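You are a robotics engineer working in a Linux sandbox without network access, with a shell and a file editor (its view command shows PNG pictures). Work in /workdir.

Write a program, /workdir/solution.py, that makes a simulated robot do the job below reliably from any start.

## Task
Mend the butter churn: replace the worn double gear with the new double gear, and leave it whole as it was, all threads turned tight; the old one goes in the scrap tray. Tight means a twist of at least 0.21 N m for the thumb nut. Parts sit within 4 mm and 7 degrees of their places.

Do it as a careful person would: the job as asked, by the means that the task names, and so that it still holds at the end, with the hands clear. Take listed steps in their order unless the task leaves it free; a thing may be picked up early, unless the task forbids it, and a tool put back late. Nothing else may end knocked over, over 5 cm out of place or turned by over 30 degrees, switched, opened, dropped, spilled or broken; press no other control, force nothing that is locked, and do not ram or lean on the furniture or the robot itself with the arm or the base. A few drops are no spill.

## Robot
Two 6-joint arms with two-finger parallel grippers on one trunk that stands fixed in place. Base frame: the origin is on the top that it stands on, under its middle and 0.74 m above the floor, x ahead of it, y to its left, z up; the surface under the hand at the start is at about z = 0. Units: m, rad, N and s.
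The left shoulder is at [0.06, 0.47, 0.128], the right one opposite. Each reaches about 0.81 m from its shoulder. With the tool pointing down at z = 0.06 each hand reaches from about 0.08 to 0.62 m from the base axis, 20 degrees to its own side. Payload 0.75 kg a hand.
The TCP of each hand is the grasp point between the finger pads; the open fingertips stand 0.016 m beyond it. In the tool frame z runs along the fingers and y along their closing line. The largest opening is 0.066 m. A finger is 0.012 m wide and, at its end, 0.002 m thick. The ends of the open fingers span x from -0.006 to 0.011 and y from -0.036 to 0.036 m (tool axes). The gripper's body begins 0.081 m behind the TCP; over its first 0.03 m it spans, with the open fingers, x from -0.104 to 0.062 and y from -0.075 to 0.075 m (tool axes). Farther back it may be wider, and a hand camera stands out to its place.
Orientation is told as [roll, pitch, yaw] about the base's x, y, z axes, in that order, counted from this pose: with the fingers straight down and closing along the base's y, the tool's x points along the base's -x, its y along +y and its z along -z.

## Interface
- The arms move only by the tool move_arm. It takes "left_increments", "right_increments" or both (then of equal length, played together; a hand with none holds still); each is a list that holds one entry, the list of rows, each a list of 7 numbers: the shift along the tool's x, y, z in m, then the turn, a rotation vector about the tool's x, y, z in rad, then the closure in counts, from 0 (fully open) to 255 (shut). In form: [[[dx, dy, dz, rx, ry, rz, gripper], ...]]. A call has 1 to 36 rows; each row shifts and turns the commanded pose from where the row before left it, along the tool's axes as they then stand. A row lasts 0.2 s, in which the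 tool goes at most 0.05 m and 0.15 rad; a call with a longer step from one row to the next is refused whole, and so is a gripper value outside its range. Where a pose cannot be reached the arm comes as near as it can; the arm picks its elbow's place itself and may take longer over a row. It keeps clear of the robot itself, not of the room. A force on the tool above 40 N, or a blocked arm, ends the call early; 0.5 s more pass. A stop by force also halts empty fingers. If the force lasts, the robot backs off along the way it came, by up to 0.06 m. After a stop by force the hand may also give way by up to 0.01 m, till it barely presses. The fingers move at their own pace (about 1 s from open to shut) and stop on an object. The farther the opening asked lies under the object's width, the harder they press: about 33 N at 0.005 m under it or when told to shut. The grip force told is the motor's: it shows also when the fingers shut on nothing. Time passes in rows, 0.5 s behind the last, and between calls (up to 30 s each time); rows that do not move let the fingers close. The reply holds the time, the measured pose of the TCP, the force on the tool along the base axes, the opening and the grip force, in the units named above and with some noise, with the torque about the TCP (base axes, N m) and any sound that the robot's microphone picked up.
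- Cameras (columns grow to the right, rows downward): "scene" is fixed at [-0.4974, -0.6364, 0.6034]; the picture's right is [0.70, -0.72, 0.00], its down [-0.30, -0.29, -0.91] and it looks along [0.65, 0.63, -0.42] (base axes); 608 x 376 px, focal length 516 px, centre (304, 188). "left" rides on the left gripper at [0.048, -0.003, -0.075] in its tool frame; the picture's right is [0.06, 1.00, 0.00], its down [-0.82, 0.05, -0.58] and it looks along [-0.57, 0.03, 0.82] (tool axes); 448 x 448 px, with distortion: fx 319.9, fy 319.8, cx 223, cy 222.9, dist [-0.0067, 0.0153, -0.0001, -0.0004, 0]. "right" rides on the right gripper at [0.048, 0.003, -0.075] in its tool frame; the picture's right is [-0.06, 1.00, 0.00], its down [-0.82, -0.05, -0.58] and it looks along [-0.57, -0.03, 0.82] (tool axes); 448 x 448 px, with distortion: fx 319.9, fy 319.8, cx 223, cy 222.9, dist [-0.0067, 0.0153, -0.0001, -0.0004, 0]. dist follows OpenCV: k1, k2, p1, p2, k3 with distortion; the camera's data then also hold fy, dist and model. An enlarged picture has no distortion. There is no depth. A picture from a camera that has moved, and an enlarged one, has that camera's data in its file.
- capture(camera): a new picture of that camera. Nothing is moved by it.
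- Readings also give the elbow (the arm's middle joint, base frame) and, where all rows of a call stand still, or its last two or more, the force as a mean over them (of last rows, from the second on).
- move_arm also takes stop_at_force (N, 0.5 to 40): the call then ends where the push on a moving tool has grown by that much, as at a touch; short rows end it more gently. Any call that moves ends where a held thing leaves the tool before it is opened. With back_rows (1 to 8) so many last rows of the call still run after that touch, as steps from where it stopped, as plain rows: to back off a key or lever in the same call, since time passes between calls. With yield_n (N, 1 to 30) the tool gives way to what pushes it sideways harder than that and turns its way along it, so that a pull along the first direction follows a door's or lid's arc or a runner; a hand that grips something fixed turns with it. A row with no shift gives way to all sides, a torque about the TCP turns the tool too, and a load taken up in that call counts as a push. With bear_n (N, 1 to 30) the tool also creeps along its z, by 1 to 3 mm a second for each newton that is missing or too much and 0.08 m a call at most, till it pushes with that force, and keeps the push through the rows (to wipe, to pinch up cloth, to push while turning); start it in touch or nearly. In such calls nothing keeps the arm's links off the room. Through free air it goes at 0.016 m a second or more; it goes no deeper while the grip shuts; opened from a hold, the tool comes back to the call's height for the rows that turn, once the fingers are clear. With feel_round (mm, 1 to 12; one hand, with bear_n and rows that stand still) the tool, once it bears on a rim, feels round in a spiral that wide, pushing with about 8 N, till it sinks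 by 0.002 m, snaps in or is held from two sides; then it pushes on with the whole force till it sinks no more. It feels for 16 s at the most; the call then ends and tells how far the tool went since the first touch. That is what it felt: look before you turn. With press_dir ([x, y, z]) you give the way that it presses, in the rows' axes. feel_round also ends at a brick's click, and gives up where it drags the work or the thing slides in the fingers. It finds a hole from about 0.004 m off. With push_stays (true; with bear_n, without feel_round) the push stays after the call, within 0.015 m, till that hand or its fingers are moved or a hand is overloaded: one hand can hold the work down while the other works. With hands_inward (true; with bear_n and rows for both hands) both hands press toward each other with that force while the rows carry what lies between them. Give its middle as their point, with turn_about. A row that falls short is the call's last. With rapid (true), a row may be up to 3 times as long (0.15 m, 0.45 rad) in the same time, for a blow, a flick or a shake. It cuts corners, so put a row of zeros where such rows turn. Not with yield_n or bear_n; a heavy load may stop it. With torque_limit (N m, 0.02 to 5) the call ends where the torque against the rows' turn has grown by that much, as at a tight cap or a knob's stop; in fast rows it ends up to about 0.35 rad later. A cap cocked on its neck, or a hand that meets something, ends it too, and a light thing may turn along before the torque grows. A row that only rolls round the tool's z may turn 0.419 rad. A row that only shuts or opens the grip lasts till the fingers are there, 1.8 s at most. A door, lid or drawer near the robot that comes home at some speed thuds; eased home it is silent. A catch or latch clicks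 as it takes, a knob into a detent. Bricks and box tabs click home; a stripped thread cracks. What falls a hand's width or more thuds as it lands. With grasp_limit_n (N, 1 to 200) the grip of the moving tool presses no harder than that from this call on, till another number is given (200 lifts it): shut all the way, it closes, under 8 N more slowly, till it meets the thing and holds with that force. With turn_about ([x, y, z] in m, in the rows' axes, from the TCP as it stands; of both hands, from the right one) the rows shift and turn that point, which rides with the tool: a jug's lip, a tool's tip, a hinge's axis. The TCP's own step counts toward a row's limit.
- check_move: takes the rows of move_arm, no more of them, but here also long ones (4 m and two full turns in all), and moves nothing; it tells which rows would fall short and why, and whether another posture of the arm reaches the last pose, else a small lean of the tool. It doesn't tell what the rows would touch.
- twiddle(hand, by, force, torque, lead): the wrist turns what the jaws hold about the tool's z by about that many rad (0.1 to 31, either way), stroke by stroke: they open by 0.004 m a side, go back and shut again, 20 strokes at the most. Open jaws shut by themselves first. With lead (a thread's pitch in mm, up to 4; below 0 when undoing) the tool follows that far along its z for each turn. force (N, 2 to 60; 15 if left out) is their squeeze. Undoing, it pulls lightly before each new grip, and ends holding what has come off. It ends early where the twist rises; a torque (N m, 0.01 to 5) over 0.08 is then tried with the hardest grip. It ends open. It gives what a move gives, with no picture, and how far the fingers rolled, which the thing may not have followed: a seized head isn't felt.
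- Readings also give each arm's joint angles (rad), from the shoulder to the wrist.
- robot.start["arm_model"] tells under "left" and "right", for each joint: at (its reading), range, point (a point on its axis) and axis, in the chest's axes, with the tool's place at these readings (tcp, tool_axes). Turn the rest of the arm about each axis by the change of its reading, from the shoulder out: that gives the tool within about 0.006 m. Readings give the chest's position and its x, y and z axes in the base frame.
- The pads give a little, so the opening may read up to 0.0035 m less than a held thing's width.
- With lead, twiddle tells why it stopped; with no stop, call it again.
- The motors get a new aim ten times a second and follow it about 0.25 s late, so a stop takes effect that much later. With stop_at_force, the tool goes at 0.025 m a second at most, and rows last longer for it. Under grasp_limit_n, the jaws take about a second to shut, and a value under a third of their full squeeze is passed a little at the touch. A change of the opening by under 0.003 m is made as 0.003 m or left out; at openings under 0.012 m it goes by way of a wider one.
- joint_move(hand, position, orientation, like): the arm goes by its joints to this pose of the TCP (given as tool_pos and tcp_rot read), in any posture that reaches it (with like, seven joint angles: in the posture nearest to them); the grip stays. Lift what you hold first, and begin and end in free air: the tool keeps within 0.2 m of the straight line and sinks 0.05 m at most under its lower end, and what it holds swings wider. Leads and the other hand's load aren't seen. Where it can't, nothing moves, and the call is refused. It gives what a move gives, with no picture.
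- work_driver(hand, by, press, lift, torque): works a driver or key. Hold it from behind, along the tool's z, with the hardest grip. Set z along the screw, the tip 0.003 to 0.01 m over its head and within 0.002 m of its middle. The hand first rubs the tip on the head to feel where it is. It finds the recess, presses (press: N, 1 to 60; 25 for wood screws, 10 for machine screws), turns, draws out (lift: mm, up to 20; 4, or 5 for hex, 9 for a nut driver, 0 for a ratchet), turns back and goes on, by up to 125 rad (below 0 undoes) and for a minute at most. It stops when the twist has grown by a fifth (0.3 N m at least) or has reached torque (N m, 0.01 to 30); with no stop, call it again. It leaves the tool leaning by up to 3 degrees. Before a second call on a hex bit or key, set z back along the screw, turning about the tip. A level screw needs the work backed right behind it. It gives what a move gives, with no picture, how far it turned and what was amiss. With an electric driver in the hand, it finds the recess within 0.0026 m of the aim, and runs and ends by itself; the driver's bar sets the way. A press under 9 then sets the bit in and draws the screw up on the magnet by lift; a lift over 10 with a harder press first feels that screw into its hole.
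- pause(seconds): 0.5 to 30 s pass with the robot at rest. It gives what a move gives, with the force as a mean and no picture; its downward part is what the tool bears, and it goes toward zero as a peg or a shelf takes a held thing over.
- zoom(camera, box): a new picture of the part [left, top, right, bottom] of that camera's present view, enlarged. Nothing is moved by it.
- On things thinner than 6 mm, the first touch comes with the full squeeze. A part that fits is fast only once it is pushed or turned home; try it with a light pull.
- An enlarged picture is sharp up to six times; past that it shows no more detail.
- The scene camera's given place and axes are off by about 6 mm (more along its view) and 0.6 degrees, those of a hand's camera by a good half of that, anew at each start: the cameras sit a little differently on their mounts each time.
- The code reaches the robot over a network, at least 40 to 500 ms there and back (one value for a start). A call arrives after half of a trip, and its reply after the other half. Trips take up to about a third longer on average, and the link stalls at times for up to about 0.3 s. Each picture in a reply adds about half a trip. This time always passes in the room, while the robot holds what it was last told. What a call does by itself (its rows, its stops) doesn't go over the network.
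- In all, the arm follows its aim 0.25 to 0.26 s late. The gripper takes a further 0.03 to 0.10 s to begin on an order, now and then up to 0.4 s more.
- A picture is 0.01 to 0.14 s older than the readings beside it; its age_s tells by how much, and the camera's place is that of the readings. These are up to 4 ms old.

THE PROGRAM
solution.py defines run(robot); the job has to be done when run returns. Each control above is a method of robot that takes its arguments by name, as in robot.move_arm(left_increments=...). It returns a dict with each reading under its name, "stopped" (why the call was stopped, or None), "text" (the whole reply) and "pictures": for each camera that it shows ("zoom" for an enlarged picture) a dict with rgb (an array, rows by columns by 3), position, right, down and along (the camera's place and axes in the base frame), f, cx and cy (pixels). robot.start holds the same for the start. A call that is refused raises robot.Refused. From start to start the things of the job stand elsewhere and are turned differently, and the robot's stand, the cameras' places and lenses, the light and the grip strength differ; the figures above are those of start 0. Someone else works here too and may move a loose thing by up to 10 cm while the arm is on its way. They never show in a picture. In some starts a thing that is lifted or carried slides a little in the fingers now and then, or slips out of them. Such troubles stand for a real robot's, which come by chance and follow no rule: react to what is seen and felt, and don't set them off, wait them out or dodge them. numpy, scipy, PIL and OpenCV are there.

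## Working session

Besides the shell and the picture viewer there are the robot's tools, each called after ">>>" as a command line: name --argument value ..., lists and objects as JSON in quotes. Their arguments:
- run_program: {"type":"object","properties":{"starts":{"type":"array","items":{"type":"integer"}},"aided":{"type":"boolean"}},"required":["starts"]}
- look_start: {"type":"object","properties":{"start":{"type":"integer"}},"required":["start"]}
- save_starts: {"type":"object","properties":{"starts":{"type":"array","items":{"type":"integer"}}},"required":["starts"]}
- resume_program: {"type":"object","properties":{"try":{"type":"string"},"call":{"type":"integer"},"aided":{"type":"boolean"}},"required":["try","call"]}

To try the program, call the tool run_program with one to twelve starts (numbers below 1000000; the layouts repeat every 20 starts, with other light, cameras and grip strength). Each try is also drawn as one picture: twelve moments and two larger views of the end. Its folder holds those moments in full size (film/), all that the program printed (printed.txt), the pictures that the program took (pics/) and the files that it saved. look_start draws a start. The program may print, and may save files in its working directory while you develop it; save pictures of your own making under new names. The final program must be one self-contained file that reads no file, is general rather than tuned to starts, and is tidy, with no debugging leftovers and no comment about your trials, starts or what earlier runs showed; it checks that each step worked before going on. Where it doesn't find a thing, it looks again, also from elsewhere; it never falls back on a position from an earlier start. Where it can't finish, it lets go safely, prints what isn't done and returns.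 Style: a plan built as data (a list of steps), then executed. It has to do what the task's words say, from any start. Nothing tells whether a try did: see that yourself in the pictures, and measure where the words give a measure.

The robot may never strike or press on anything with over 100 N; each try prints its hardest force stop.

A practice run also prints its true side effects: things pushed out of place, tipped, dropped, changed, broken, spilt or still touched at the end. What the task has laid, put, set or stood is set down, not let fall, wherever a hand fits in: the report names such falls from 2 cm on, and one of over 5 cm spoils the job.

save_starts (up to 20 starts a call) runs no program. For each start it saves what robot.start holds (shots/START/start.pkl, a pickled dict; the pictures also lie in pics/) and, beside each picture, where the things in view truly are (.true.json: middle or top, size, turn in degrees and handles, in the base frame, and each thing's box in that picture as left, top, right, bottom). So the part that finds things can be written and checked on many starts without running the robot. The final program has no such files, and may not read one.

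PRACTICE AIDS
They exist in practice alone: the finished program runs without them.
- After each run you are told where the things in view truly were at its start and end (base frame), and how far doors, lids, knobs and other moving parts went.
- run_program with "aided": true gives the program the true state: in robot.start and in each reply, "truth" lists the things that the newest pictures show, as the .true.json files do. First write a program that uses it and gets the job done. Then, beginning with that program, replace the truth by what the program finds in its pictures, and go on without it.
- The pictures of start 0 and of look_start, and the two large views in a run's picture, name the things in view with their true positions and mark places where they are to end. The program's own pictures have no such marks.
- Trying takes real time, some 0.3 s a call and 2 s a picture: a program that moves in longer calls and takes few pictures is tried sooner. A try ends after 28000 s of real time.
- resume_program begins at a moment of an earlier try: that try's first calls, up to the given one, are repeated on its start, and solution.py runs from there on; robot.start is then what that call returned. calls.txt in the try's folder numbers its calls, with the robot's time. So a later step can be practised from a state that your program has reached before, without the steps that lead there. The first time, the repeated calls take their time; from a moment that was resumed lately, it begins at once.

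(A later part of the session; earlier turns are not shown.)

View /workdir/pics/a.png

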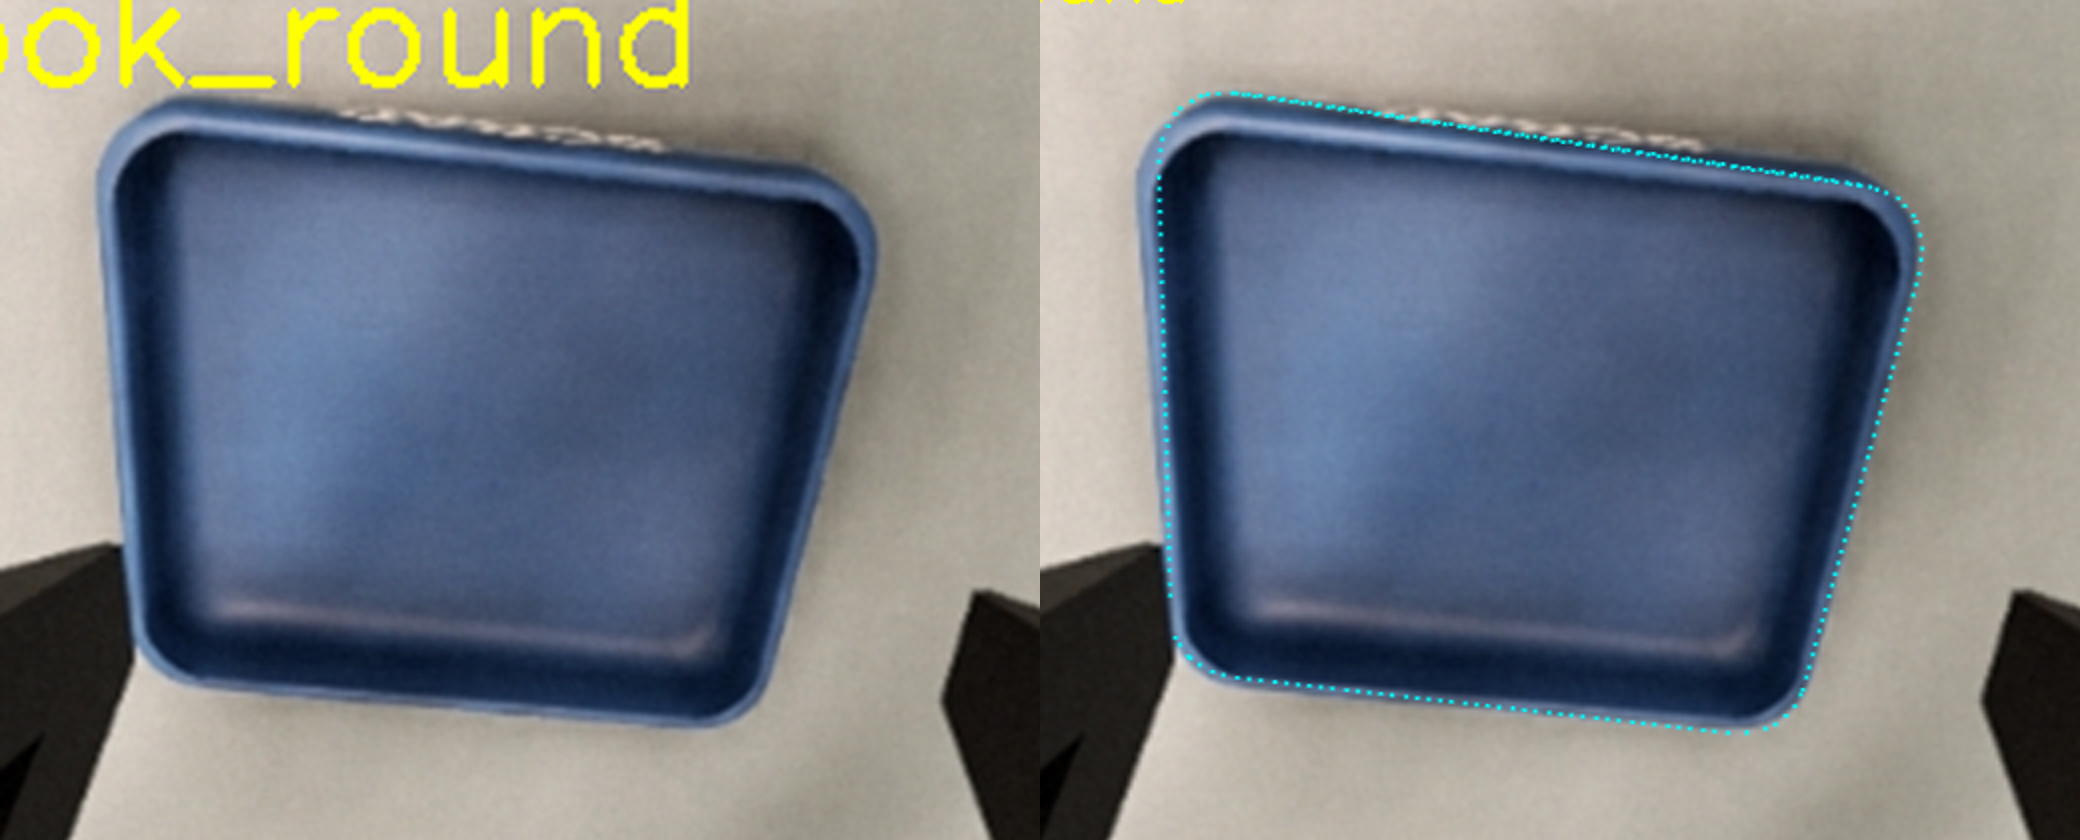

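```bash
cd /workdir && wc -l src/*.py && ls runs | tail -20 && cat src/a_geometry.py src/b_things.py
```

```text
  232 src/a_geometry.py
  213 src/b_things.py
  247 src/c_vision.py
  333 src/d_arms.py
   95 src/e_room.py
  297 src/f_senses.py
   94 src/g_choices.py
  335 src/h_job.py
   48 src/i_plan.py
 1894 total
020_start47
020_start49
020_start50
020_start51
021_start41
021_start43
022_start43
023_start43
024_start60
024_start65
024_start68
024_start71
025_start71
025_start72
025_start73
025_start85
026_start88
026_start94
027_start88
028_start88
from contextlib import suppress
from dataclasses import dataclass, replace
from functools import cached_property
from itertools import chain, islice, product

import cv2
import numpy as np
from scipy import ndimage
from scipy.spatial import ConvexHull, cKDTree
from scipy.spatial.transform import Rotation

MM = 1e-3
DEG = np.pi / 180
UP = np.array([0., 0., 1.])
FINGERS_DOWN = np.diag([-1., 1., -1.])


class Failed(Exception):
    """A step did not work and cannot be put right where it went wrong."""


# ---------------------------------------------------------------- poses (4 x 4 matrices)

def pose(p=(0, 0, 0), R=None):
    T = np.eye(4)
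    T[:3, 3] = p
    if R is not None:
        T[:3, :3] = R
    return T


def spin(v):
    return cv2.Rodrigues(np.array(v, float))[0]


def rotvec(R):
    return Rotation.from_matrix(R).as_rotvec()


def yawed(angle):
    return pose(R=spin(angle * UP))


def raised(T, height):
    return pose(height * UP) @ T


def backed(tool, distance):
    return tool @ pose(-distance * UP)


def inv(T):
    return pose(-T[:3, :3].T @ T[:3, 3], T[:3, :3].T)


def apply(T, P):
    return np.asarray(P) @ T[:3, :3].T + T[:3, 3]


def yaw_of(T):
    return np.arctan2(T[1, 0] - T[0, 1], T[0, 0] + T[1, 1])


def bearing(v):
    return np.arctan2(v[1], v[0])


def tilt_of(T):
    return np.arccos(np.clip(T[2, 2], -1, 1))


def levelled(T, z=0.):
    return pose([T[0, 3], T[1, 3], z]) @ yawed(yaw_of(T))


def righted(T, pivot):
    """The pose without its tilt, turned about a point of its own."""
    return pose(apply(T, pivot)) @ yawed(yaw_of(T)) @ pose(-pivot)


def wrapped(angle, period=2 * np.pi):
    return (angle + period / 2) % period - period / 2


def gap(A, B, point=(0, 0, 0)):
    """The shift of a point and the turn that lead from pose B to pose A."""
    return np.r_[apply(A, point) - apply(B, point), rotvec(A[:3, :3] @ B[:3, :3].T)]


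def nudged(T, d, pivot):
    return pose(pivot + d[:3], spin(d[3:])) @ pose(-pivot) @ T


def length(v):
    return np.linalg.norm(v, axis=-1)


def unit(v):
    return v / (length(v)[..., None] + 1e-12)


# ---------------------------------------------------------------- shapes (given in mm)

class Solid:
    """A convex body. One that is not drawn only hides what lies behind it."""

    def __init__(self, corners, drawn=True):
        self.corners = np.asarray(corners, float) * MM
        hull = ConvexHull(self.corners)
        self.planes = np.unique(hull.equations.round(7), axis=0)
        self.middle = (self.corners.max(0) + self.corners.min(0)) / 2
        self.radius = length(self.corners - self.middle).max()
        normals = hull.equations[:, :3]
        self.edges = [(*self.corners[np.delete(hull.simplices[i], k)], normals[i], normals[j])
                      for i, near in enumerate(hull.neighbors) for k, j in enumerate(near)
                      if drawn and j > i and normals[i] @ normals[j] < 0.9999]

    def heights(self, P):
        """How far each point lies outside the solid's faces; below zero it is inside."""
        return (P @ self.planes[:, :3].T + self.planes[:, 3]).max(1)

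    def blocks(self, eye, rays):
        """Which of the sight lines from eye to eye + rays run through the solid."""
        rate = rays @ self.planes[:, :3].T
        rate[np.abs(rate) < 1e-12] = 1e-12
        t = -(self.planes[:, :3] @ eye + self.planes[:, 3]) / rate
        return np.where(rate > 0, t, 1).min(1, initial=1) > np.where(rate < 0, t, 0).max(1, initial=0)


def turned(rings, x=0, y=0, sides=32, drawn=True):
    a = np.arange(sides) * 2 * np.pi / sides
    return Solid(np.vstack([np.c_[x + r * np.cos(a), y + r * np.sin(a), np.full(sides, z)] for r, z in rings]), drawn)


def disc(r, z0, z1, x=0, y=0, **how):
    return turned([(r, z0), (r, z1)], x, y, **how)


def prism(outline, z0, z1, drawn=True):
    return Solid([(x, y, z) for x, y in outline for z in (z0, z1)], drawn)


def block(x0, x1, y0, y1, z0, z1, drawn=True):
    return prism([(x0, y0), (x1, y0), (x1, y1), (x0, y1)], z0, z1, drawn)


def toothed(count, flank, z0, z1, phase=0.):
    """A gear wheel; flank lists (radius, half width) of a tooth from its root to its tip."""
    tooth = np.array([(r, side * half) for r, half in [(flank[0][0] - 1, flank[0][1]), *flank] for side in (-1, 1)])
    teeth = [prism(tooth @ spin((phase + 2 * np.pi * k / count) * UP)[:2, :2].T, z0, z1) for k in range(count)]
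    return [disc(flank[0][0], z0, z1), *teeth]


class Shape:
    """A union of solids, with sample points along the edges that a camera may see of it.

    Rims (radius, z, x, y) are the mouths of holes in its level faces. The skin is a set of points just inside
    the borders of those faces, where its tint shows, and the dots are a thin choice of points for telling distances.
    A hollow shape hides nothing.
    """

    def __init__(self, solids, tint=None, rims=(), keep=None, outline_only=False, hollow=False):
        self.solids, self.tint, self.hollow = solids, tint, hollow
        self.middles = np.array([s.middle for s in solids])
        self.radii = np.array([s.radius for s in solids])
        self.corners = np.vstack([s.corners for s in solids])
        self.middle = (self.corners.max(0) + self.corners.min(0)) / 2
        self.radius = length(self.corners - self.middle).max()
        rows = np.vstack([self._exposed_edges(), *(self._rim(*rim) for rim in rims)])
        if keep:
            rows = rows[keep(rows[:, :3] / MM)]
        self.points, self.tangents, self.normals, self.other_normals = np.split(rows[:, :12], 4, axis=1)
        self.lengths = rows[:, 12]
        self.sharp = ((self.normals * self.other_normals).sum(1) < 0.8) & (not outline_only)
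        outward = unit((self.normals + self.other_normals) * [1, 1, 0])
        facing = np.trunc(1.05 * self.normals[:, 2:]) + np.trunc(1.05 * self.other_normals[:, 2:])
        self.skin = (self.points - 1.5 * MM * outward + .2 * MM * UP * facing)[facing.any(1) & outward.any(1)][::8]
        dots = np.vstack([self.corners, self.points])
        self.dots = dots[np.unique((dots / (7 * MM)).round(), axis=0, return_index=True)[1]]

    def _exposed_edges(self):
        rows = []
        for k, solid in enumerate(self.solids):
            for a, b, n1, n2 in solid.edges:
                n = max(1, round(length(b - a) / (0.5 * MM)))
                points = a + (b - a) * ((np.arange(n) + .5) / n)[:, None]
                rows.append(np.c_[points, np.tile(np.r_[unit(b - a), n1, n2, length(b - a) / n, k], (n, 1))])
        rows = np.vstack(rows)

        def in_another(P):
            inside = np.zeros(len(P), bool)
            for k, solid in enumerate(self.solids):
                near = (length(P - solid.middle) < solid.radius) & (rows[:, 13] != k)
                inside[near] |= solid.heights(P[near]) < 0
            return inside

        P, e = rows[:, :3], 0.1 * MM
        covered, flush = True, False
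        for n, m in ((rows[:, 6:9], rows[:, 9:12]), (rows[:, 9:12], rows[:, 6:9])):
            inward = unit(n * (n * m).sum(1)[:, None] - m)
            covered &= in_another(P + e * (inward + n))
            flush |= in_another(P - e * (inward + n)) & ~in_another(P - e * (inward - n))
        return rows[~(covered | flush), :13]

    @staticmethod
    def _rim(r, z, x=0, y=0):
        a = np.linspace(0, 2 * np.pi, int(12 * r) + 6, endpoint=False)
        c, s, o = np.cos(a), np.sin(a), np.zeros(len(a))
        points, normal = np.c_[x + r * c, y + r * s, o + z] * MM, UP if z else -UP
        return np.c_[points, -s, c, o, np.tile([*normal, 0, 0, 0, r * MM * a[1]], (len(a), 1))]

    def distance(self, P):
        """About how near the nearest of the points is; below zero it is inside."""
        return min(solid.heights(np.atleast_2d(P)).min(initial=1) for solid in self.solids)

    def laid(self, R):
        """The pose in which the shape, turned by R, lies on the table with its middle over the origin."""
        return pose(-np.r_[R[:2] @ self.middle, (self.corners @ R[2]).min()], R)

    def hides(self, eye, P):
        rays = P - eye
        far = length(rays)
        offsets = self.middles - eye
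        along = np.clip(unit(rays) @ offsets.T, 0, far[:, None])
        near = (offsets ** 2).sum(1) - 2 * along * (unit(rays) @ offsets.T) + along ** 2 < self.radii ** 2
        hidden = np.zeros(len(P), bool)
        for k in np.flatnonzero(near.any(0) & (not self.hollow)):
            test = near[:, k] & ~hidden
            hidden[test] = self.solids[k].blocks(eye, rays[test])
        return hidden


# ---------------------------------------------------------------- the things of the job

def finger(side):
    """One finger in the tool's frame, with the gripper shut."""
    levels = [(16, -1.9, 8.3, -.15, 1.55), (-7.5, -10.05, 13, 2.3, 11.75), (-44.5, -24.35, 19.05, 6.35, 30.55)]
    rings = [[(x, side * y, z) for x in (x0, x1) for y in (y0, y1)] for z, x0, x1, y0, y1 in levels]
    solids = [Solid(rings[0] + rings[1]), Solid(rings[1] + rings[2]),
              block(-30, 24, side * 6.6, side * 45, -66, -41, drawn=False)]
    return Shape(solids, keep=lambda P: (np.abs(P[:, 2] + 7.5) > .01) & (P[:, 2] > -38), outline_only=True)


FINGERS = {side: finger(side) for side in (-1, 1)}
FINGER_TIP = 16 * MM      # beyond the tool's centre point
FINGER_MIDDLE = 3.1 * MM  # beside the axis that the tool rolls about
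PADS = np.array([FINGER_MIDDLE, 0, FINGER_TIP - 5 * MM])
GRIPPER = Shape([block(-104, 62, -75, 75, -130, -81), block(30, 70, -25, 25, -100, -62)])
TRUNK = Shape([disc(50, 0, 45), Solid([(x + 20 * np.cos(a), 20 * np.sin(a), z) for x, z in ((0, 45), (-180, 650))
                                       for a in np.arange(8) * np.pi / 4])])
ARM_BASE = Shape([disc(125, 0, 30), disc(70, 30, 150)])


def fingers_at(opening):
    return [(shape, pose([0, side * opening / 2, 0])) for side, shape in FINGERS.items()]


POST, PIN = 72, -32.5     # the posts stand on the churn's x axis, the double gear's pin on its y axis


def peg(r, z0, z1, chamfer, x=0, y=0):
    return turned([(r, z0), (r, z1 - chamfer), (r - chamfer, z1)], x, y, sides=24)


def double_gear(tint):
    return Shape([*toothed(20, [(17.6, 1.43), (20, 1.17), (21.73, .55)], 0, 9, 9 * DEG), disc(7.6, 9, 11.6),
                  *toothed(10, [(7.65, 1.42), (10, 1.17), (11.73, .53)], 11.6, 21.7)],
                 tint, rims=[(4.4, 21.7), (4.4, 0)])


FRAME = Shape([block(-96, 96, -67, 67, 0, 22), turned([(50, z) for z in range(22, 135, 14)], drawn=False),
               *(solid for x in (-POST, POST) for solid in (disc(7.2, 22, 134.5, x), peg(4, 142, 191.2, 1, x)))])
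PLATE = Shape([disc(55.95, 134.5, 142), block(-POST, POST, -12.95, 12.95, 134.5, 142),
               *(disc(12.9, 134.5, 142, x) for x in (-POST, POST)), peg(3, 142, 162, .8, y=PIN)], 'red')
SMALL_GEAR = Shape([*toothed(12, [(9.57, 1.4), (12, 1.17), (13.7, .53)], 0, 9.1),
                    disc(7.5, 9.1, 12, drawn=False), peg(3, 12, 20, .8)], 'brass')
CRANK_GEAR = Shape([*toothed(22, [(19.58, 1.44), (22, 1.19), (23.72, .54)], 0, 9, 8.18 * DEG), peg(9, 9, 32.5, 1),
                    block(-4.9, 4.9, -4.9, 4.9, 32.5, 48.2), peg(3, 48.2, 57, .8)])
BRIDGE = Shape([disc(17.9, 28.3, 36), block(-POST, POST, -12.85, 12.85, 28.3, 36),
                *(solid for x in (-POST, POST) for solid in (disc(12.75, 28.3, 36, x), disc(10.15, 0, 28.3, x)))],
               'red', rims=[(10.3, 36), (5.2, 36, -POST), (5.2, 36, POST)])
NUT = Shape([disc(9, 0, 5), disc(14.77, 5, 15)], 'brass', rims=[(5.25, 15), (5.25, 0)])
COLLAR = Shape([disc(15, 0, 8.9)], 'brass', rims=[(10.33, 8.9), (10.33, 0)])
CRANK = Shape([block(-11.35, 11.35, -11.35, 11.35, 0, 16), block(-5.7, 5.7, -20, 47.8, 5.5, 9.8),
               turned([(10.6, 0), (12.6, 2), (12.6, 14), (10.6, 16)], y=-28),
               turned([(6, 9.8), (9.05, 15), (9.05, 37), (6, 42.2)], y=40)])
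CAP = Shape([turned([(11, 0), (11, 13), (9.05, 15)])])
TRAY = Shape([Solid([(x + r * np.cos(a), y + r * np.sin(a), z) for x in (-45, 45) for y in (-35, 35)
                     for r, z in ((8, 0), (10, 22)) for a in np.arange(16) * np.pi / 8])], 'blue', hollow=True)


@dataclass(eq=False)
class Thing:
    """Something whose shape is known. It looks the same after a turn by its period, or after any turn if that is 0.

    It is on another thing, in a hand or, where on is None, loose. place is its last known pose there, and it is
    missing if it has left that place. Its rests are the turns about x and y that lay it down in other ways.
    """
    name: str
    shape: Shape
    period: float = 360 * DEG
    on: object = None
    place: np.ndarray = None
    rests: tuple = ()
    missing: bool = False

    @property
    def T(self):
        return self.place if self.on is None else self.on.T @ self.place

    @property
    def item(self):
        return self.shape, self.T

    @property
    def middle(self):
        return apply(self.T, self.shape.middle)

    @property
    def upright(self):
        return tilt_of(self.T) < 15 * DEG

    def put(self, T, on):
        self.on, self.place = on, T if on is None else inv(on.T) @ T

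    def ways_to_lie(self):
        """For standing and then for each other rest, the poses that it may have over the origin."""
        for turn in [(0, 0), *self.rests]:
            R = spin(np.r_[turn, 0] * DEG)
            period = self.period if abs(R[2, 2]) > .99 else 2 * np.pi
            yaws = np.arange(0, period, min(12 * DEG, period / 4)) if period else [0]
            yield [yawed(yaw) @ self.shape.laid(R) for yaw in yaws]


@dataclass
class Grip:
    """A way to hold a part: the tool's pose in the part's frame, and the opening that is read then.

    A part can only be fitted from a proper grip; the others serve to pick it up from where it has fallen.
    """
    T: np.ndarray
    width: float
    proper: bool = True

    @property
    def opening(self):
        return self.width + 14 * MM

    @property
    def fit_for_use(self):
        return self.proper and tilt_of(self.T) > 165 * DEG


ANY_WAY = range(0, 360, 30)
MOST_PITCH = 40 * DEG   # how far the tool can lean just over the table


def across(width, z, x=0, y=0, yaws=ANY_WAY):
    """A handle, as its middle, its width and the lines along which the fingers can close on it."""
    return np.array([x, y, z]) * MM, width * MM, [spin(yaw * DEG * UP)[:, 1] for yaw in yaws]


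def endwise(height):
    return height / 2 * MM * UP, height * MM, [UP, -UP]


class Part(Thing):
    """A part that is handled; its figures are given in mm and degrees.

    seat: where its foot belongs in the churn.  free, snug: how high over its seat it is clear of the churn,
    and from where on it fits closely.  tips, width, yaws: how high over its foot the fingertips take it, the opening
    that is read then, and the ways to take it.  handles: where else it can be held.  play: how far it is turned
    to and fro where it sticks.  follows, ratio: the thing whose turn it has to match, and by how much.
    """

    def __init__(self, name, shape, period, seat, free, snug, tips, width, rests, handles,
                 yaws=ANY_WAY, play=0, follows=None, ratio=0):
        super().__init__(name, shape, period * DEG, rests=rests)
        self.seat, self.free, self.snug = pose(np.array(seat) * MM), free * MM, snug * MM
        self.handles, self.play, self.follows, self.ratio = handles, play * DEG, follows, ratio
        tool = pose([0 if shape is NUT else FINGER_MIDDLE, 0, tips * MM + FINGER_TIP], FINGERS_DOWN)
        self.grips = [Grip(yawed(yaw * DEG) @ tool, width * MM) for yaw in yaws]
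        self.grip = self.grips[0]

    def grip_of(self, hand):
        """The grip that was last taken, as that hand has it now."""
        return replace(self.grip, T=inv(self.T) @ hand.T)

    def hover(self, grip):
        """How far the hand draws back from a grip to be clear of the part."""
        return FINGER_TIP - apply(inv(grip.T), self.shape.corners)[:, 2].min() + 15 * MM

    def pinches(self):
        """The grips on its handles in which the fingers keep off the rest of it and off what it lies on."""
        floor = apply(self.T, self.shape.corners)[:, 2].min() + 2 * MM
        for middle, width, lines in self.handles:
            fingers = np.vstack([apply(T, shape.points[::4]) for room in (5 * MM, 16 * MM)
                                 for shape, T in fingers_at(width + room)])
            for line, pitch in product(lines @ self.T[:3, :3].T, np.linspace(-MOST_PITCH, MOST_PITCH, 5)):
                if abs(line[2]) < .4:
                    x = unit(np.cross(UP, line))
                    R = np.c_[x, line, np.cross(x, line)] @ spin([0, pitch, 0])
                    tool = pose(apply(self.T, middle), R) @ pose(-PADS)
                    too_deep = max(0, floor - apply(tool, fingers)[:, 2].min()) / -R[2, 2]
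                    grip = Grip(inv(self.T) @ backed(tool, too_deep), width, proper=False)
                    if too_deep < 5 * MM and self.shape.distance(apply(grip.T, fingers)) > 0:
                        yield grip

    def set_down(self, grip):
        """Its pose over the origin where a hand, facing along x, sets it down as nearly upright as it can."""
        x, y, z = grip.T[2, :3]
        pitch, slope = np.clip(np.arctan2(x, -z), -MOST_PITCH, MOST_PITCH), np.clip(np.arcsin(y), -.17, .17)
        return self.shape.laid(FINGERS_DOWN @ spin([-slope, 0, 0]) @ spin([0, pitch, 0]) @ grip.T[:3, :3].T)


def things_of_the_job():
    """All things by name, with the churn whole and nothing found yet."""
    on_side, upside_down = (0, 90), (0, 180)
    gear = dict(period=36, seat=(0, PIN, 142), free=27, snug=20, tips=14, width=22.2, yaws=range(0, 360, 36),
                rests=[on_side, (0, 128), upside_down], handles=[across(42, 4.5), endwise(21.7)],
                play=10, follows='small gear', ratio=-12 / 20)
    nut = dict(period=0, free=20, snug=13.5, tips=6.5, width=28.6,
               rests=[on_side, upside_down], handles=[across(28.6, 10), endwise(15)])
    churn = Thing('churn', FRAME)
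    fixed = [Thing('plate', PLATE, on=churn, place=pose()),
             Thing('small gear', SMALL_GEAR, 30 * DEG, on=churn, place=pose(142 * MM * UP))]
    fitted = [
        Part('worn gear', double_gear('brass'), **gear),
        Part('crank gear', CRANK_GEAR, period=180, seat=(0, 0, 154), free=17, snug=10, tips=18, width=16.9,
             rests=[(0, 113), (113, 0)], handles=[across(46, 4.5)], play=9, follows='new gear', ratio=-10 / 22),
        Part('bridge', BRIDGE, period=180, seat=(0, 0, 142), free=56, snug=49.5, tips=26, width=35.3, yaws=(0, 180),
             rests=[(75, 0), upside_down], handles=[across(19.5, 7, x, yaws=(90, 270)) for x in (-POST, POST)], play=1),
        Part('first nut', NUT, seat=(-POST, 0, 178), **nut),
        Part('second nut', NUT, seat=(POST, 0, 178), **nut),
        Part('collar', COLLAR, period=0, seat=(0, 0, 178), free=39, snug=9, tips=3.2, width=28.9,
             rests=[on_side], handles=[across(28.9, 4.5), endwise(8.9)]),
        Part('crank', CRANK, period=360, seat=(0, 0, 187), free=30, snug=15.5, tips=3, width=22.4, yaws=(90, 270),
             rests=[on_side, (0, -90), (160, 0)], play=5, follows='crank gear', ratio=1,
             handles=[across(17.5, 27, y=40), across(22.4, 8, yaws=(90, 270))]),
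        Part('cap', CAP, period=0, seat=(0, 0, 203), free=15, snug=8, tips=4, width=21.1,
             yaws=(60, 90, 120, 240, 270, 300), rests=[on_side, upside_down], handles=[across(21.1, 7.5), endwise(15)])]
    for part in fitted:
        part.on, part.place = churn, part.seat
    loose = [Part('new gear', double_gear(None), **gear), Thing('scrap tray', TRAY, 180 * DEG)]
    return {thing.name: thing for thing in (churn, *fixed, *fitted, *loose)}
```

```bash
cd /workdir && cat src/c_vision.py
```

```text
# ---------------------------------------------------------------- pictures

TINTS = dict(red=(4, 16, .4), brass=(40, 16, .5), blue=(215, 30, .3))  # hue, its spread, least saturation


class View:
    """A picture with its camera, whose pose T has x to the right, y down and z along the view."""

    def __init__(self, picture):
        self.rgb = picture['rgb']
        self.size = np.array(self.rgb.shape[1::-1])
        axes = np.array([picture['right'], picture['down'], picture['along']], float).T
        self.T = pose(picture['position'], Rotation.from_matrix(axes).as_matrix())
        self.focal = np.array([picture['f'], picture.get('fy', picture['f'])], float)
        self.centre = np.array([picture['cx'], picture['cy']], float) - .5
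        self.lens = np.array(picture.get('dist', np.zeros(5)), float)
        self.light = self.blurred(0.7) + 8
        self.balance = np.ones(3, np.float32)

    def blurred(self, sigma):
        return cv2.GaussianBlur(self.rgb.astype(np.float32), (0, 0), sigma)

    @property
    def eye(self):
        return self.T[:3, 3]

    def project(self, P):
        """Pixels of world points; those behind the camera land far outside the picture."""
        local = apply(inv(self.T), np.atleast_2d(P))
        xy = local[:, :2] / np.maximum(local[:, 2:], 1e-3)
        xy[local[:, 2] < 0.02] = 9
        r2 = np.minimum((xy ** 2).sum(1, keepdims=True), 1.5)
        k1, k2, p1, p2, k3 = self.lens
        bent = xy * (1 + r2 * (k1 + r2 * (k2 + r2 * k3)) + 2 * xy @ [[p2], [p1]]) + r2 * [p2, p1]
        return bent * self.focal + self.centre

    def shows(self, pixels, margin=0):
        return ((pixels >= margin) & (pixels <= self.size - 1 - margin)).all(1)

    def at_height(self, pixels, z):
        """Where the sight lines through these pixels come down to height z."""
        K = np.array([[self.focal[0], 0, self.centre[0]], [0, self.focal[1], self.centre[1]], [0, 0, 1]])
        xy = cv2.undistortPoints(np.asarray(pixels, float).reshape(-1, 1, 2), K, self.lens).reshape(-1, 2)
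        rays = np.c_[xy, np.ones(len(xy))] @ self.T[:3, :3].T
        return self.eye + rays * ((z - self.eye[2]) / np.minimum(rays[:, 2], -1e-3))[:, None]

    @cached_property
    def tints(self):
        hue, sat, light = cv2.split(cv2.cvtColor(self.blurred(1) * self.balance, cv2.COLOR_RGB2HSV))
        return {name: (np.abs(wrapped(hue - middle, 360)) < spread) & (sat > least) & (light > 30)
                for name, (middle, spread, least) in TINTS.items()}

    @cached_property
    def roughness(self):
        return np.hypot(*map(contrast, slopes_of(np.log(self.blurred(1.2) + 12))))

    @cached_property
    def patches(self):
        """The masks of the large patches of plain colour."""
        plain = ndimage.binary_closing((self.roughness < .016) & (self.light.mean(-1) > 50), np.ones((2, 2)))
        labels, _ = ndimage.label(ndimage.distance_transform_edt(plain) > 11)
        cores = [labels == k for k in np.flatnonzero(np.bincount(labels.flat) > 4000) if k]
        return [plain & (ndimage.distance_transform_edt(~core) < 16) for core in cores]

    @cached_property
    def bare(self):
        """Where the table shows, with nothing on it."""
        grey = [mask for mask in self.patches if np.ptp(np.log(np.median(self.rgb[mask], 0) * self.balance)) < .15]
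        return np.any([np.zeros(self.rgb.shape[:2], bool), *grey], axis=0)

    def cover(self, items, margin):
        """The part of the picture that items take up, widened by so many pixels."""
        mask = np.zeros(self.rgb.shape[:2], np.uint8)
        for shape, T in items:
            for solid in shape.solids:
                P = apply(T, solid.corners)
                fill(mask, self.project(P[(P - self.eye) @ self.T[:3, 2] > .02]))
        return ndimage.distance_transform_edt(mask == 0) <= margin if mask.any() else mask > 0

    @cached_property
    def ridges(self):
        """For each of eight directions, how much more edge runs across it at a pixel than round about."""
        dx, dy = slopes_of(np.sqrt(self.light))
        slopes = np.array([contrast(dx * np.cos(a) + dy * np.sin(a)) for a in np.arange(8) * np.pi / 8], np.float32)
        maps = sureness(slopes) * (slopes / (slopes.max(0) + 1e-6)) ** 8
        maps = [cv2.dilate(m, np.ones((3, 3))) for m in maps]
        return [cv2.GaussianBlur(m, (0, 0), 1.5) - cv2.GaussianBlur(m, (0, 0), 8) for m in maps]

    def unhidden(self, P, items):
        clear = self.shows(self.project(P), 1)
        clear[clear] = ~hidden(self.eye, P[clear], items)
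        return clear

    def skins(self, items, others=()):
        """For each tinted item, the mask of its tint and the pixels at which that should show."""
        for shape, T in items:
            if shape.tint:
                P = apply(T, shape.skin)
                yield self.tints[shape.tint], self.project(P[self.unhidden(P, [*items, *others])]).round().astype(int)

    def tint_share(self, items, others=()):
        hits = [mask[v, u] for mask, pixels in self.skins(items, others) for u, v in pixels]
        return np.mean(hits) if hits else 1.

    def across(self, P, D):
        """The pixels of edge points and the directions across the edges there."""
        pixels = self.project(P)
        return pixels, unit(self.project(P + 1e-4 * D) - pixels)[:, ::-1] * [-1, 1]

    def edges(self, items, others=(), spacing=3.):
        """Points and tangents of the edges that show of items, which are pairs of shape and pose."""
        points, tangents, lifted = [], [], []
        for shape, T in items:
            sight = apply(inv(T), self.eye) - shape.points
            front = (sight * shape.normals).sum(1) > 0
            i = np.flatnonzero((front != ((sight * shape.other_normals).sum(1) > 0)) | (shape.sharp & front))
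            P, D = apply(T, shape.points[i]), shape.tangents[i] @ T[:3, :3].T
            pixels = self.project(P)
            span = length(self.project(P + D * shape.lengths[i, None]) - pixels) * self.shows(pixels, 4)
            pick = np.diff(np.floor(np.r_[0, np.cumsum(span)] / spacing)) > 0
            i = i[pick]
            outward = unit(shape.normals[i] + shape.other_normals[i])
            points.append(P[pick])
            tangents.append(D[pick])
            lifted.append(apply(T, shape.points[i] + 0.3 * MM * unit(sight[i]) + 0.1 * MM * outward))
        clear = self.unhidden(np.vstack(lifted), [*items, *others])
        return np.vstack(points)[clear], np.vstack(tangents)[clear]

    def steps_across(self, pixels, normals, reach):
        """Where the picture changes most along short lines across the edges, and how sharply."""
        offsets = np.arange(-reach - 1, reach + 1.01, .5)
        lines = [(pixels + k * normals[:, ::-1] * [1, -1])[:, None] + offsets[:, None] * normals[:, None]
                 for k in (-1, 0, 1)]
        light = np.mean([cv2.remap(self.light, line.astype(np.float32), None, cv2.INTER_CUBIC,
                                   borderMode=cv2.BORDER_REPLICATE) for line in lines], 0).clip(1)
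        slope, relative = (contrast(tone[:, 2:] - tone[:, :-2]) for tone in (light, np.sqrt(light)))
        before, here, after = slope[:, :-2], slope[:, 1:-1], slope[:, 2:]
        peak = np.where((here > before) & (here >= after) & (relative[:, 1:-1] > .12), relative[:, 1:-1], 0)
        place = offsets[2:-2] + np.clip(.25 * (before - after) / np.minimum(before - 2 * here + after, -1e-9), -.5, .5)
        best = np.argsort(-peak, axis=1)[:, :6]
        return np.take_along_axis(place, best, 1), np.take_along_axis(sureness(peak), best, 1)


def hidden(eye, P, items):
    """Which of the points the items hide from an eye."""
    mask = np.zeros(len(P), bool)
    for shape, T in items:
        mask[~mask] = shape.hides(apply(inv(T), eye), apply(inv(T), P[~mask]))
    return mask


def fill(mask, corners):
    if len(corners):
        cv2.fillConvexPoly(mask, cv2.convexHull(corners.round().astype(np.int32)), 1)


def slopes_of(image):
    return [cv2.Sobel(image, -1, *order, scale=1 / 8) for order in ((1, 0), (0, 1))]


def contrast(change):
    grey = change.mean(-1, keepdims=True)
    return np.sqrt(grey[..., 0] ** 2 + 4 * ((change - grey) ** 2).mean(-1))


def sureness(slope):
    return slope ** 2 / (slope ** 2 + .35 ** 2)


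@dataclass
class Match:
    """A fitted pose, the share and number of edge points that agree, and the weight of the evidence."""
    T: np.ndarray
    score: float = 0.
    count: int = 0
    weight: np.ndarray = None


def match(view, items, guess, others=(), slack=(5 * MM, 2 * DEG), blurs=(4, 2, 1, .7), pivot=None, start=None):
    """Fits a rigid group (shapes with their poses within it) to the edges in a picture.

    slack says how far the pose may lie from the guess: a shift and a turn, or all six figures.
    """
    T = guess if start is None else start
    pivot = items[0][0].middle if pivot is None else pivot
    prior = np.diag(np.repeat(np.asarray(slack, float), 6 // len(slack)) ** -2.)
    for blur in blurs:
        centre = apply(T, pivot)
        P, D = view.edges([(shape, T @ place) for shape, place in items], others, 3. if blur < 3 else 5.)
        if len(P) < 12:
            return Match(T)
        pixels, normals = view.across(P, D)
        shift = np.stack([((view.project(P + 1e-5 * e) - pixels) * normals).sum(1) * 1e5 for e in np.eye(3)], 1)
        J = np.c_[shift, np.cross(P - centre, shift)]
        place, strength = view.steps_across(pixels, normals, int(3 * blur + 2))
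        gone, d = gap(T, guess, pivot), np.zeros(6)
        for _ in range(10):
            miss = place - (J @ d)[:, None]
            w = strength * np.exp(-.5 * (miss / blur) ** 2)
            w /= (w.sum(1, keepdims=True) + .15) * 4 * blur ** 2
            weight = (J.T * w.sum(1)) @ J
            d += np.linalg.solve(weight + prior, J.T @ (w * miss).sum(1) - prior @ (gone + d))
        T = nudged(T, d, centre)
    agree = ((strength > .15) & (np.abs(miss) < 1)).any(1)
    return Match(T, agree.mean(), int(agree.sum()), weight)


def slid(view, items, guess, others, reach):
    """Slides the group over the table, by up to reach pixels, to where its edges and tints agree best."""
    placed = [(shape, guess @ place) for shape, place in items]
    pixels, normals = view.across(*view.edges(placed, others, 4.))
    if len(pixels) < 12:
        return -1, guess
    ways = np.round(np.arctan2(normals[:, 1], normals[:, 0]) * 8 / np.pi).astype(int) % 8

    def total(image, pixels):
        image = np.pad(image.astype(np.float32), reach)
        return sum(image[v:v + 2 * reach + 1, u:u + 2 * reach + 1] for u, v in pixels)

    merit = sum(total(view.ridges[k], pixels[ways == k].round().astype(int)) for k in range(8)) / (len(pixels) + 20)
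    skins = list(view.skins(placed, others))
    merit = merit + sum(total(*skin) for skin in skins) * .3 / (sum(len(p) for _, p in skins) + 5)
    v, u = np.unravel_index(merit.argmax(), merit.shape)
    centre = apply(guess, items[0][0].middle)
    there = view.at_height(view.project(centre) + [u - reach, v - reach], centre[2])[0]
    return merit.max(), pose(there - centre) @ guess


def search(view, items, guesses, others, reach, slack, tries=3):
    """The best fit near any of several rough guesses."""
    starts = sorted((slid(view, items, guess, others, reach) for guess in guesses), key=lambda s: -s[0])
    fits = [match(view, items, T, others, slack, (3, 2, 2, 1, .7)) for _, T in starts[:tries]]
    for fit in fits:
        fit.score *= view.tint_share([(shape, fit.T @ place) for shape, place in items], others) ** .5
    return max(fits, key=lambda fit: fit.score)


def filled(mask):
    return ndimage.binary_fill_holes(ndimage.binary_closing(mask, np.ones((7, 7))))


def blobs(mask, around):
    """The middle and the size of each patch of a mask, and the share of its surroundings that is in around."""
    labels, _ = ndimage.label(filled(mask))
    for patch in (labels == k for k in 1 + np.flatnonzero(np.bincount(labels.flat)[1:] > 60)):
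        away = ndimage.distance_transform_edt(~np.pad(patch, 8))
        yield np.argwhere(patch).mean(0)[::-1], patch.sum(), np.pad(around, 8)[(away > 4) & (away <= 8)].mean()
```

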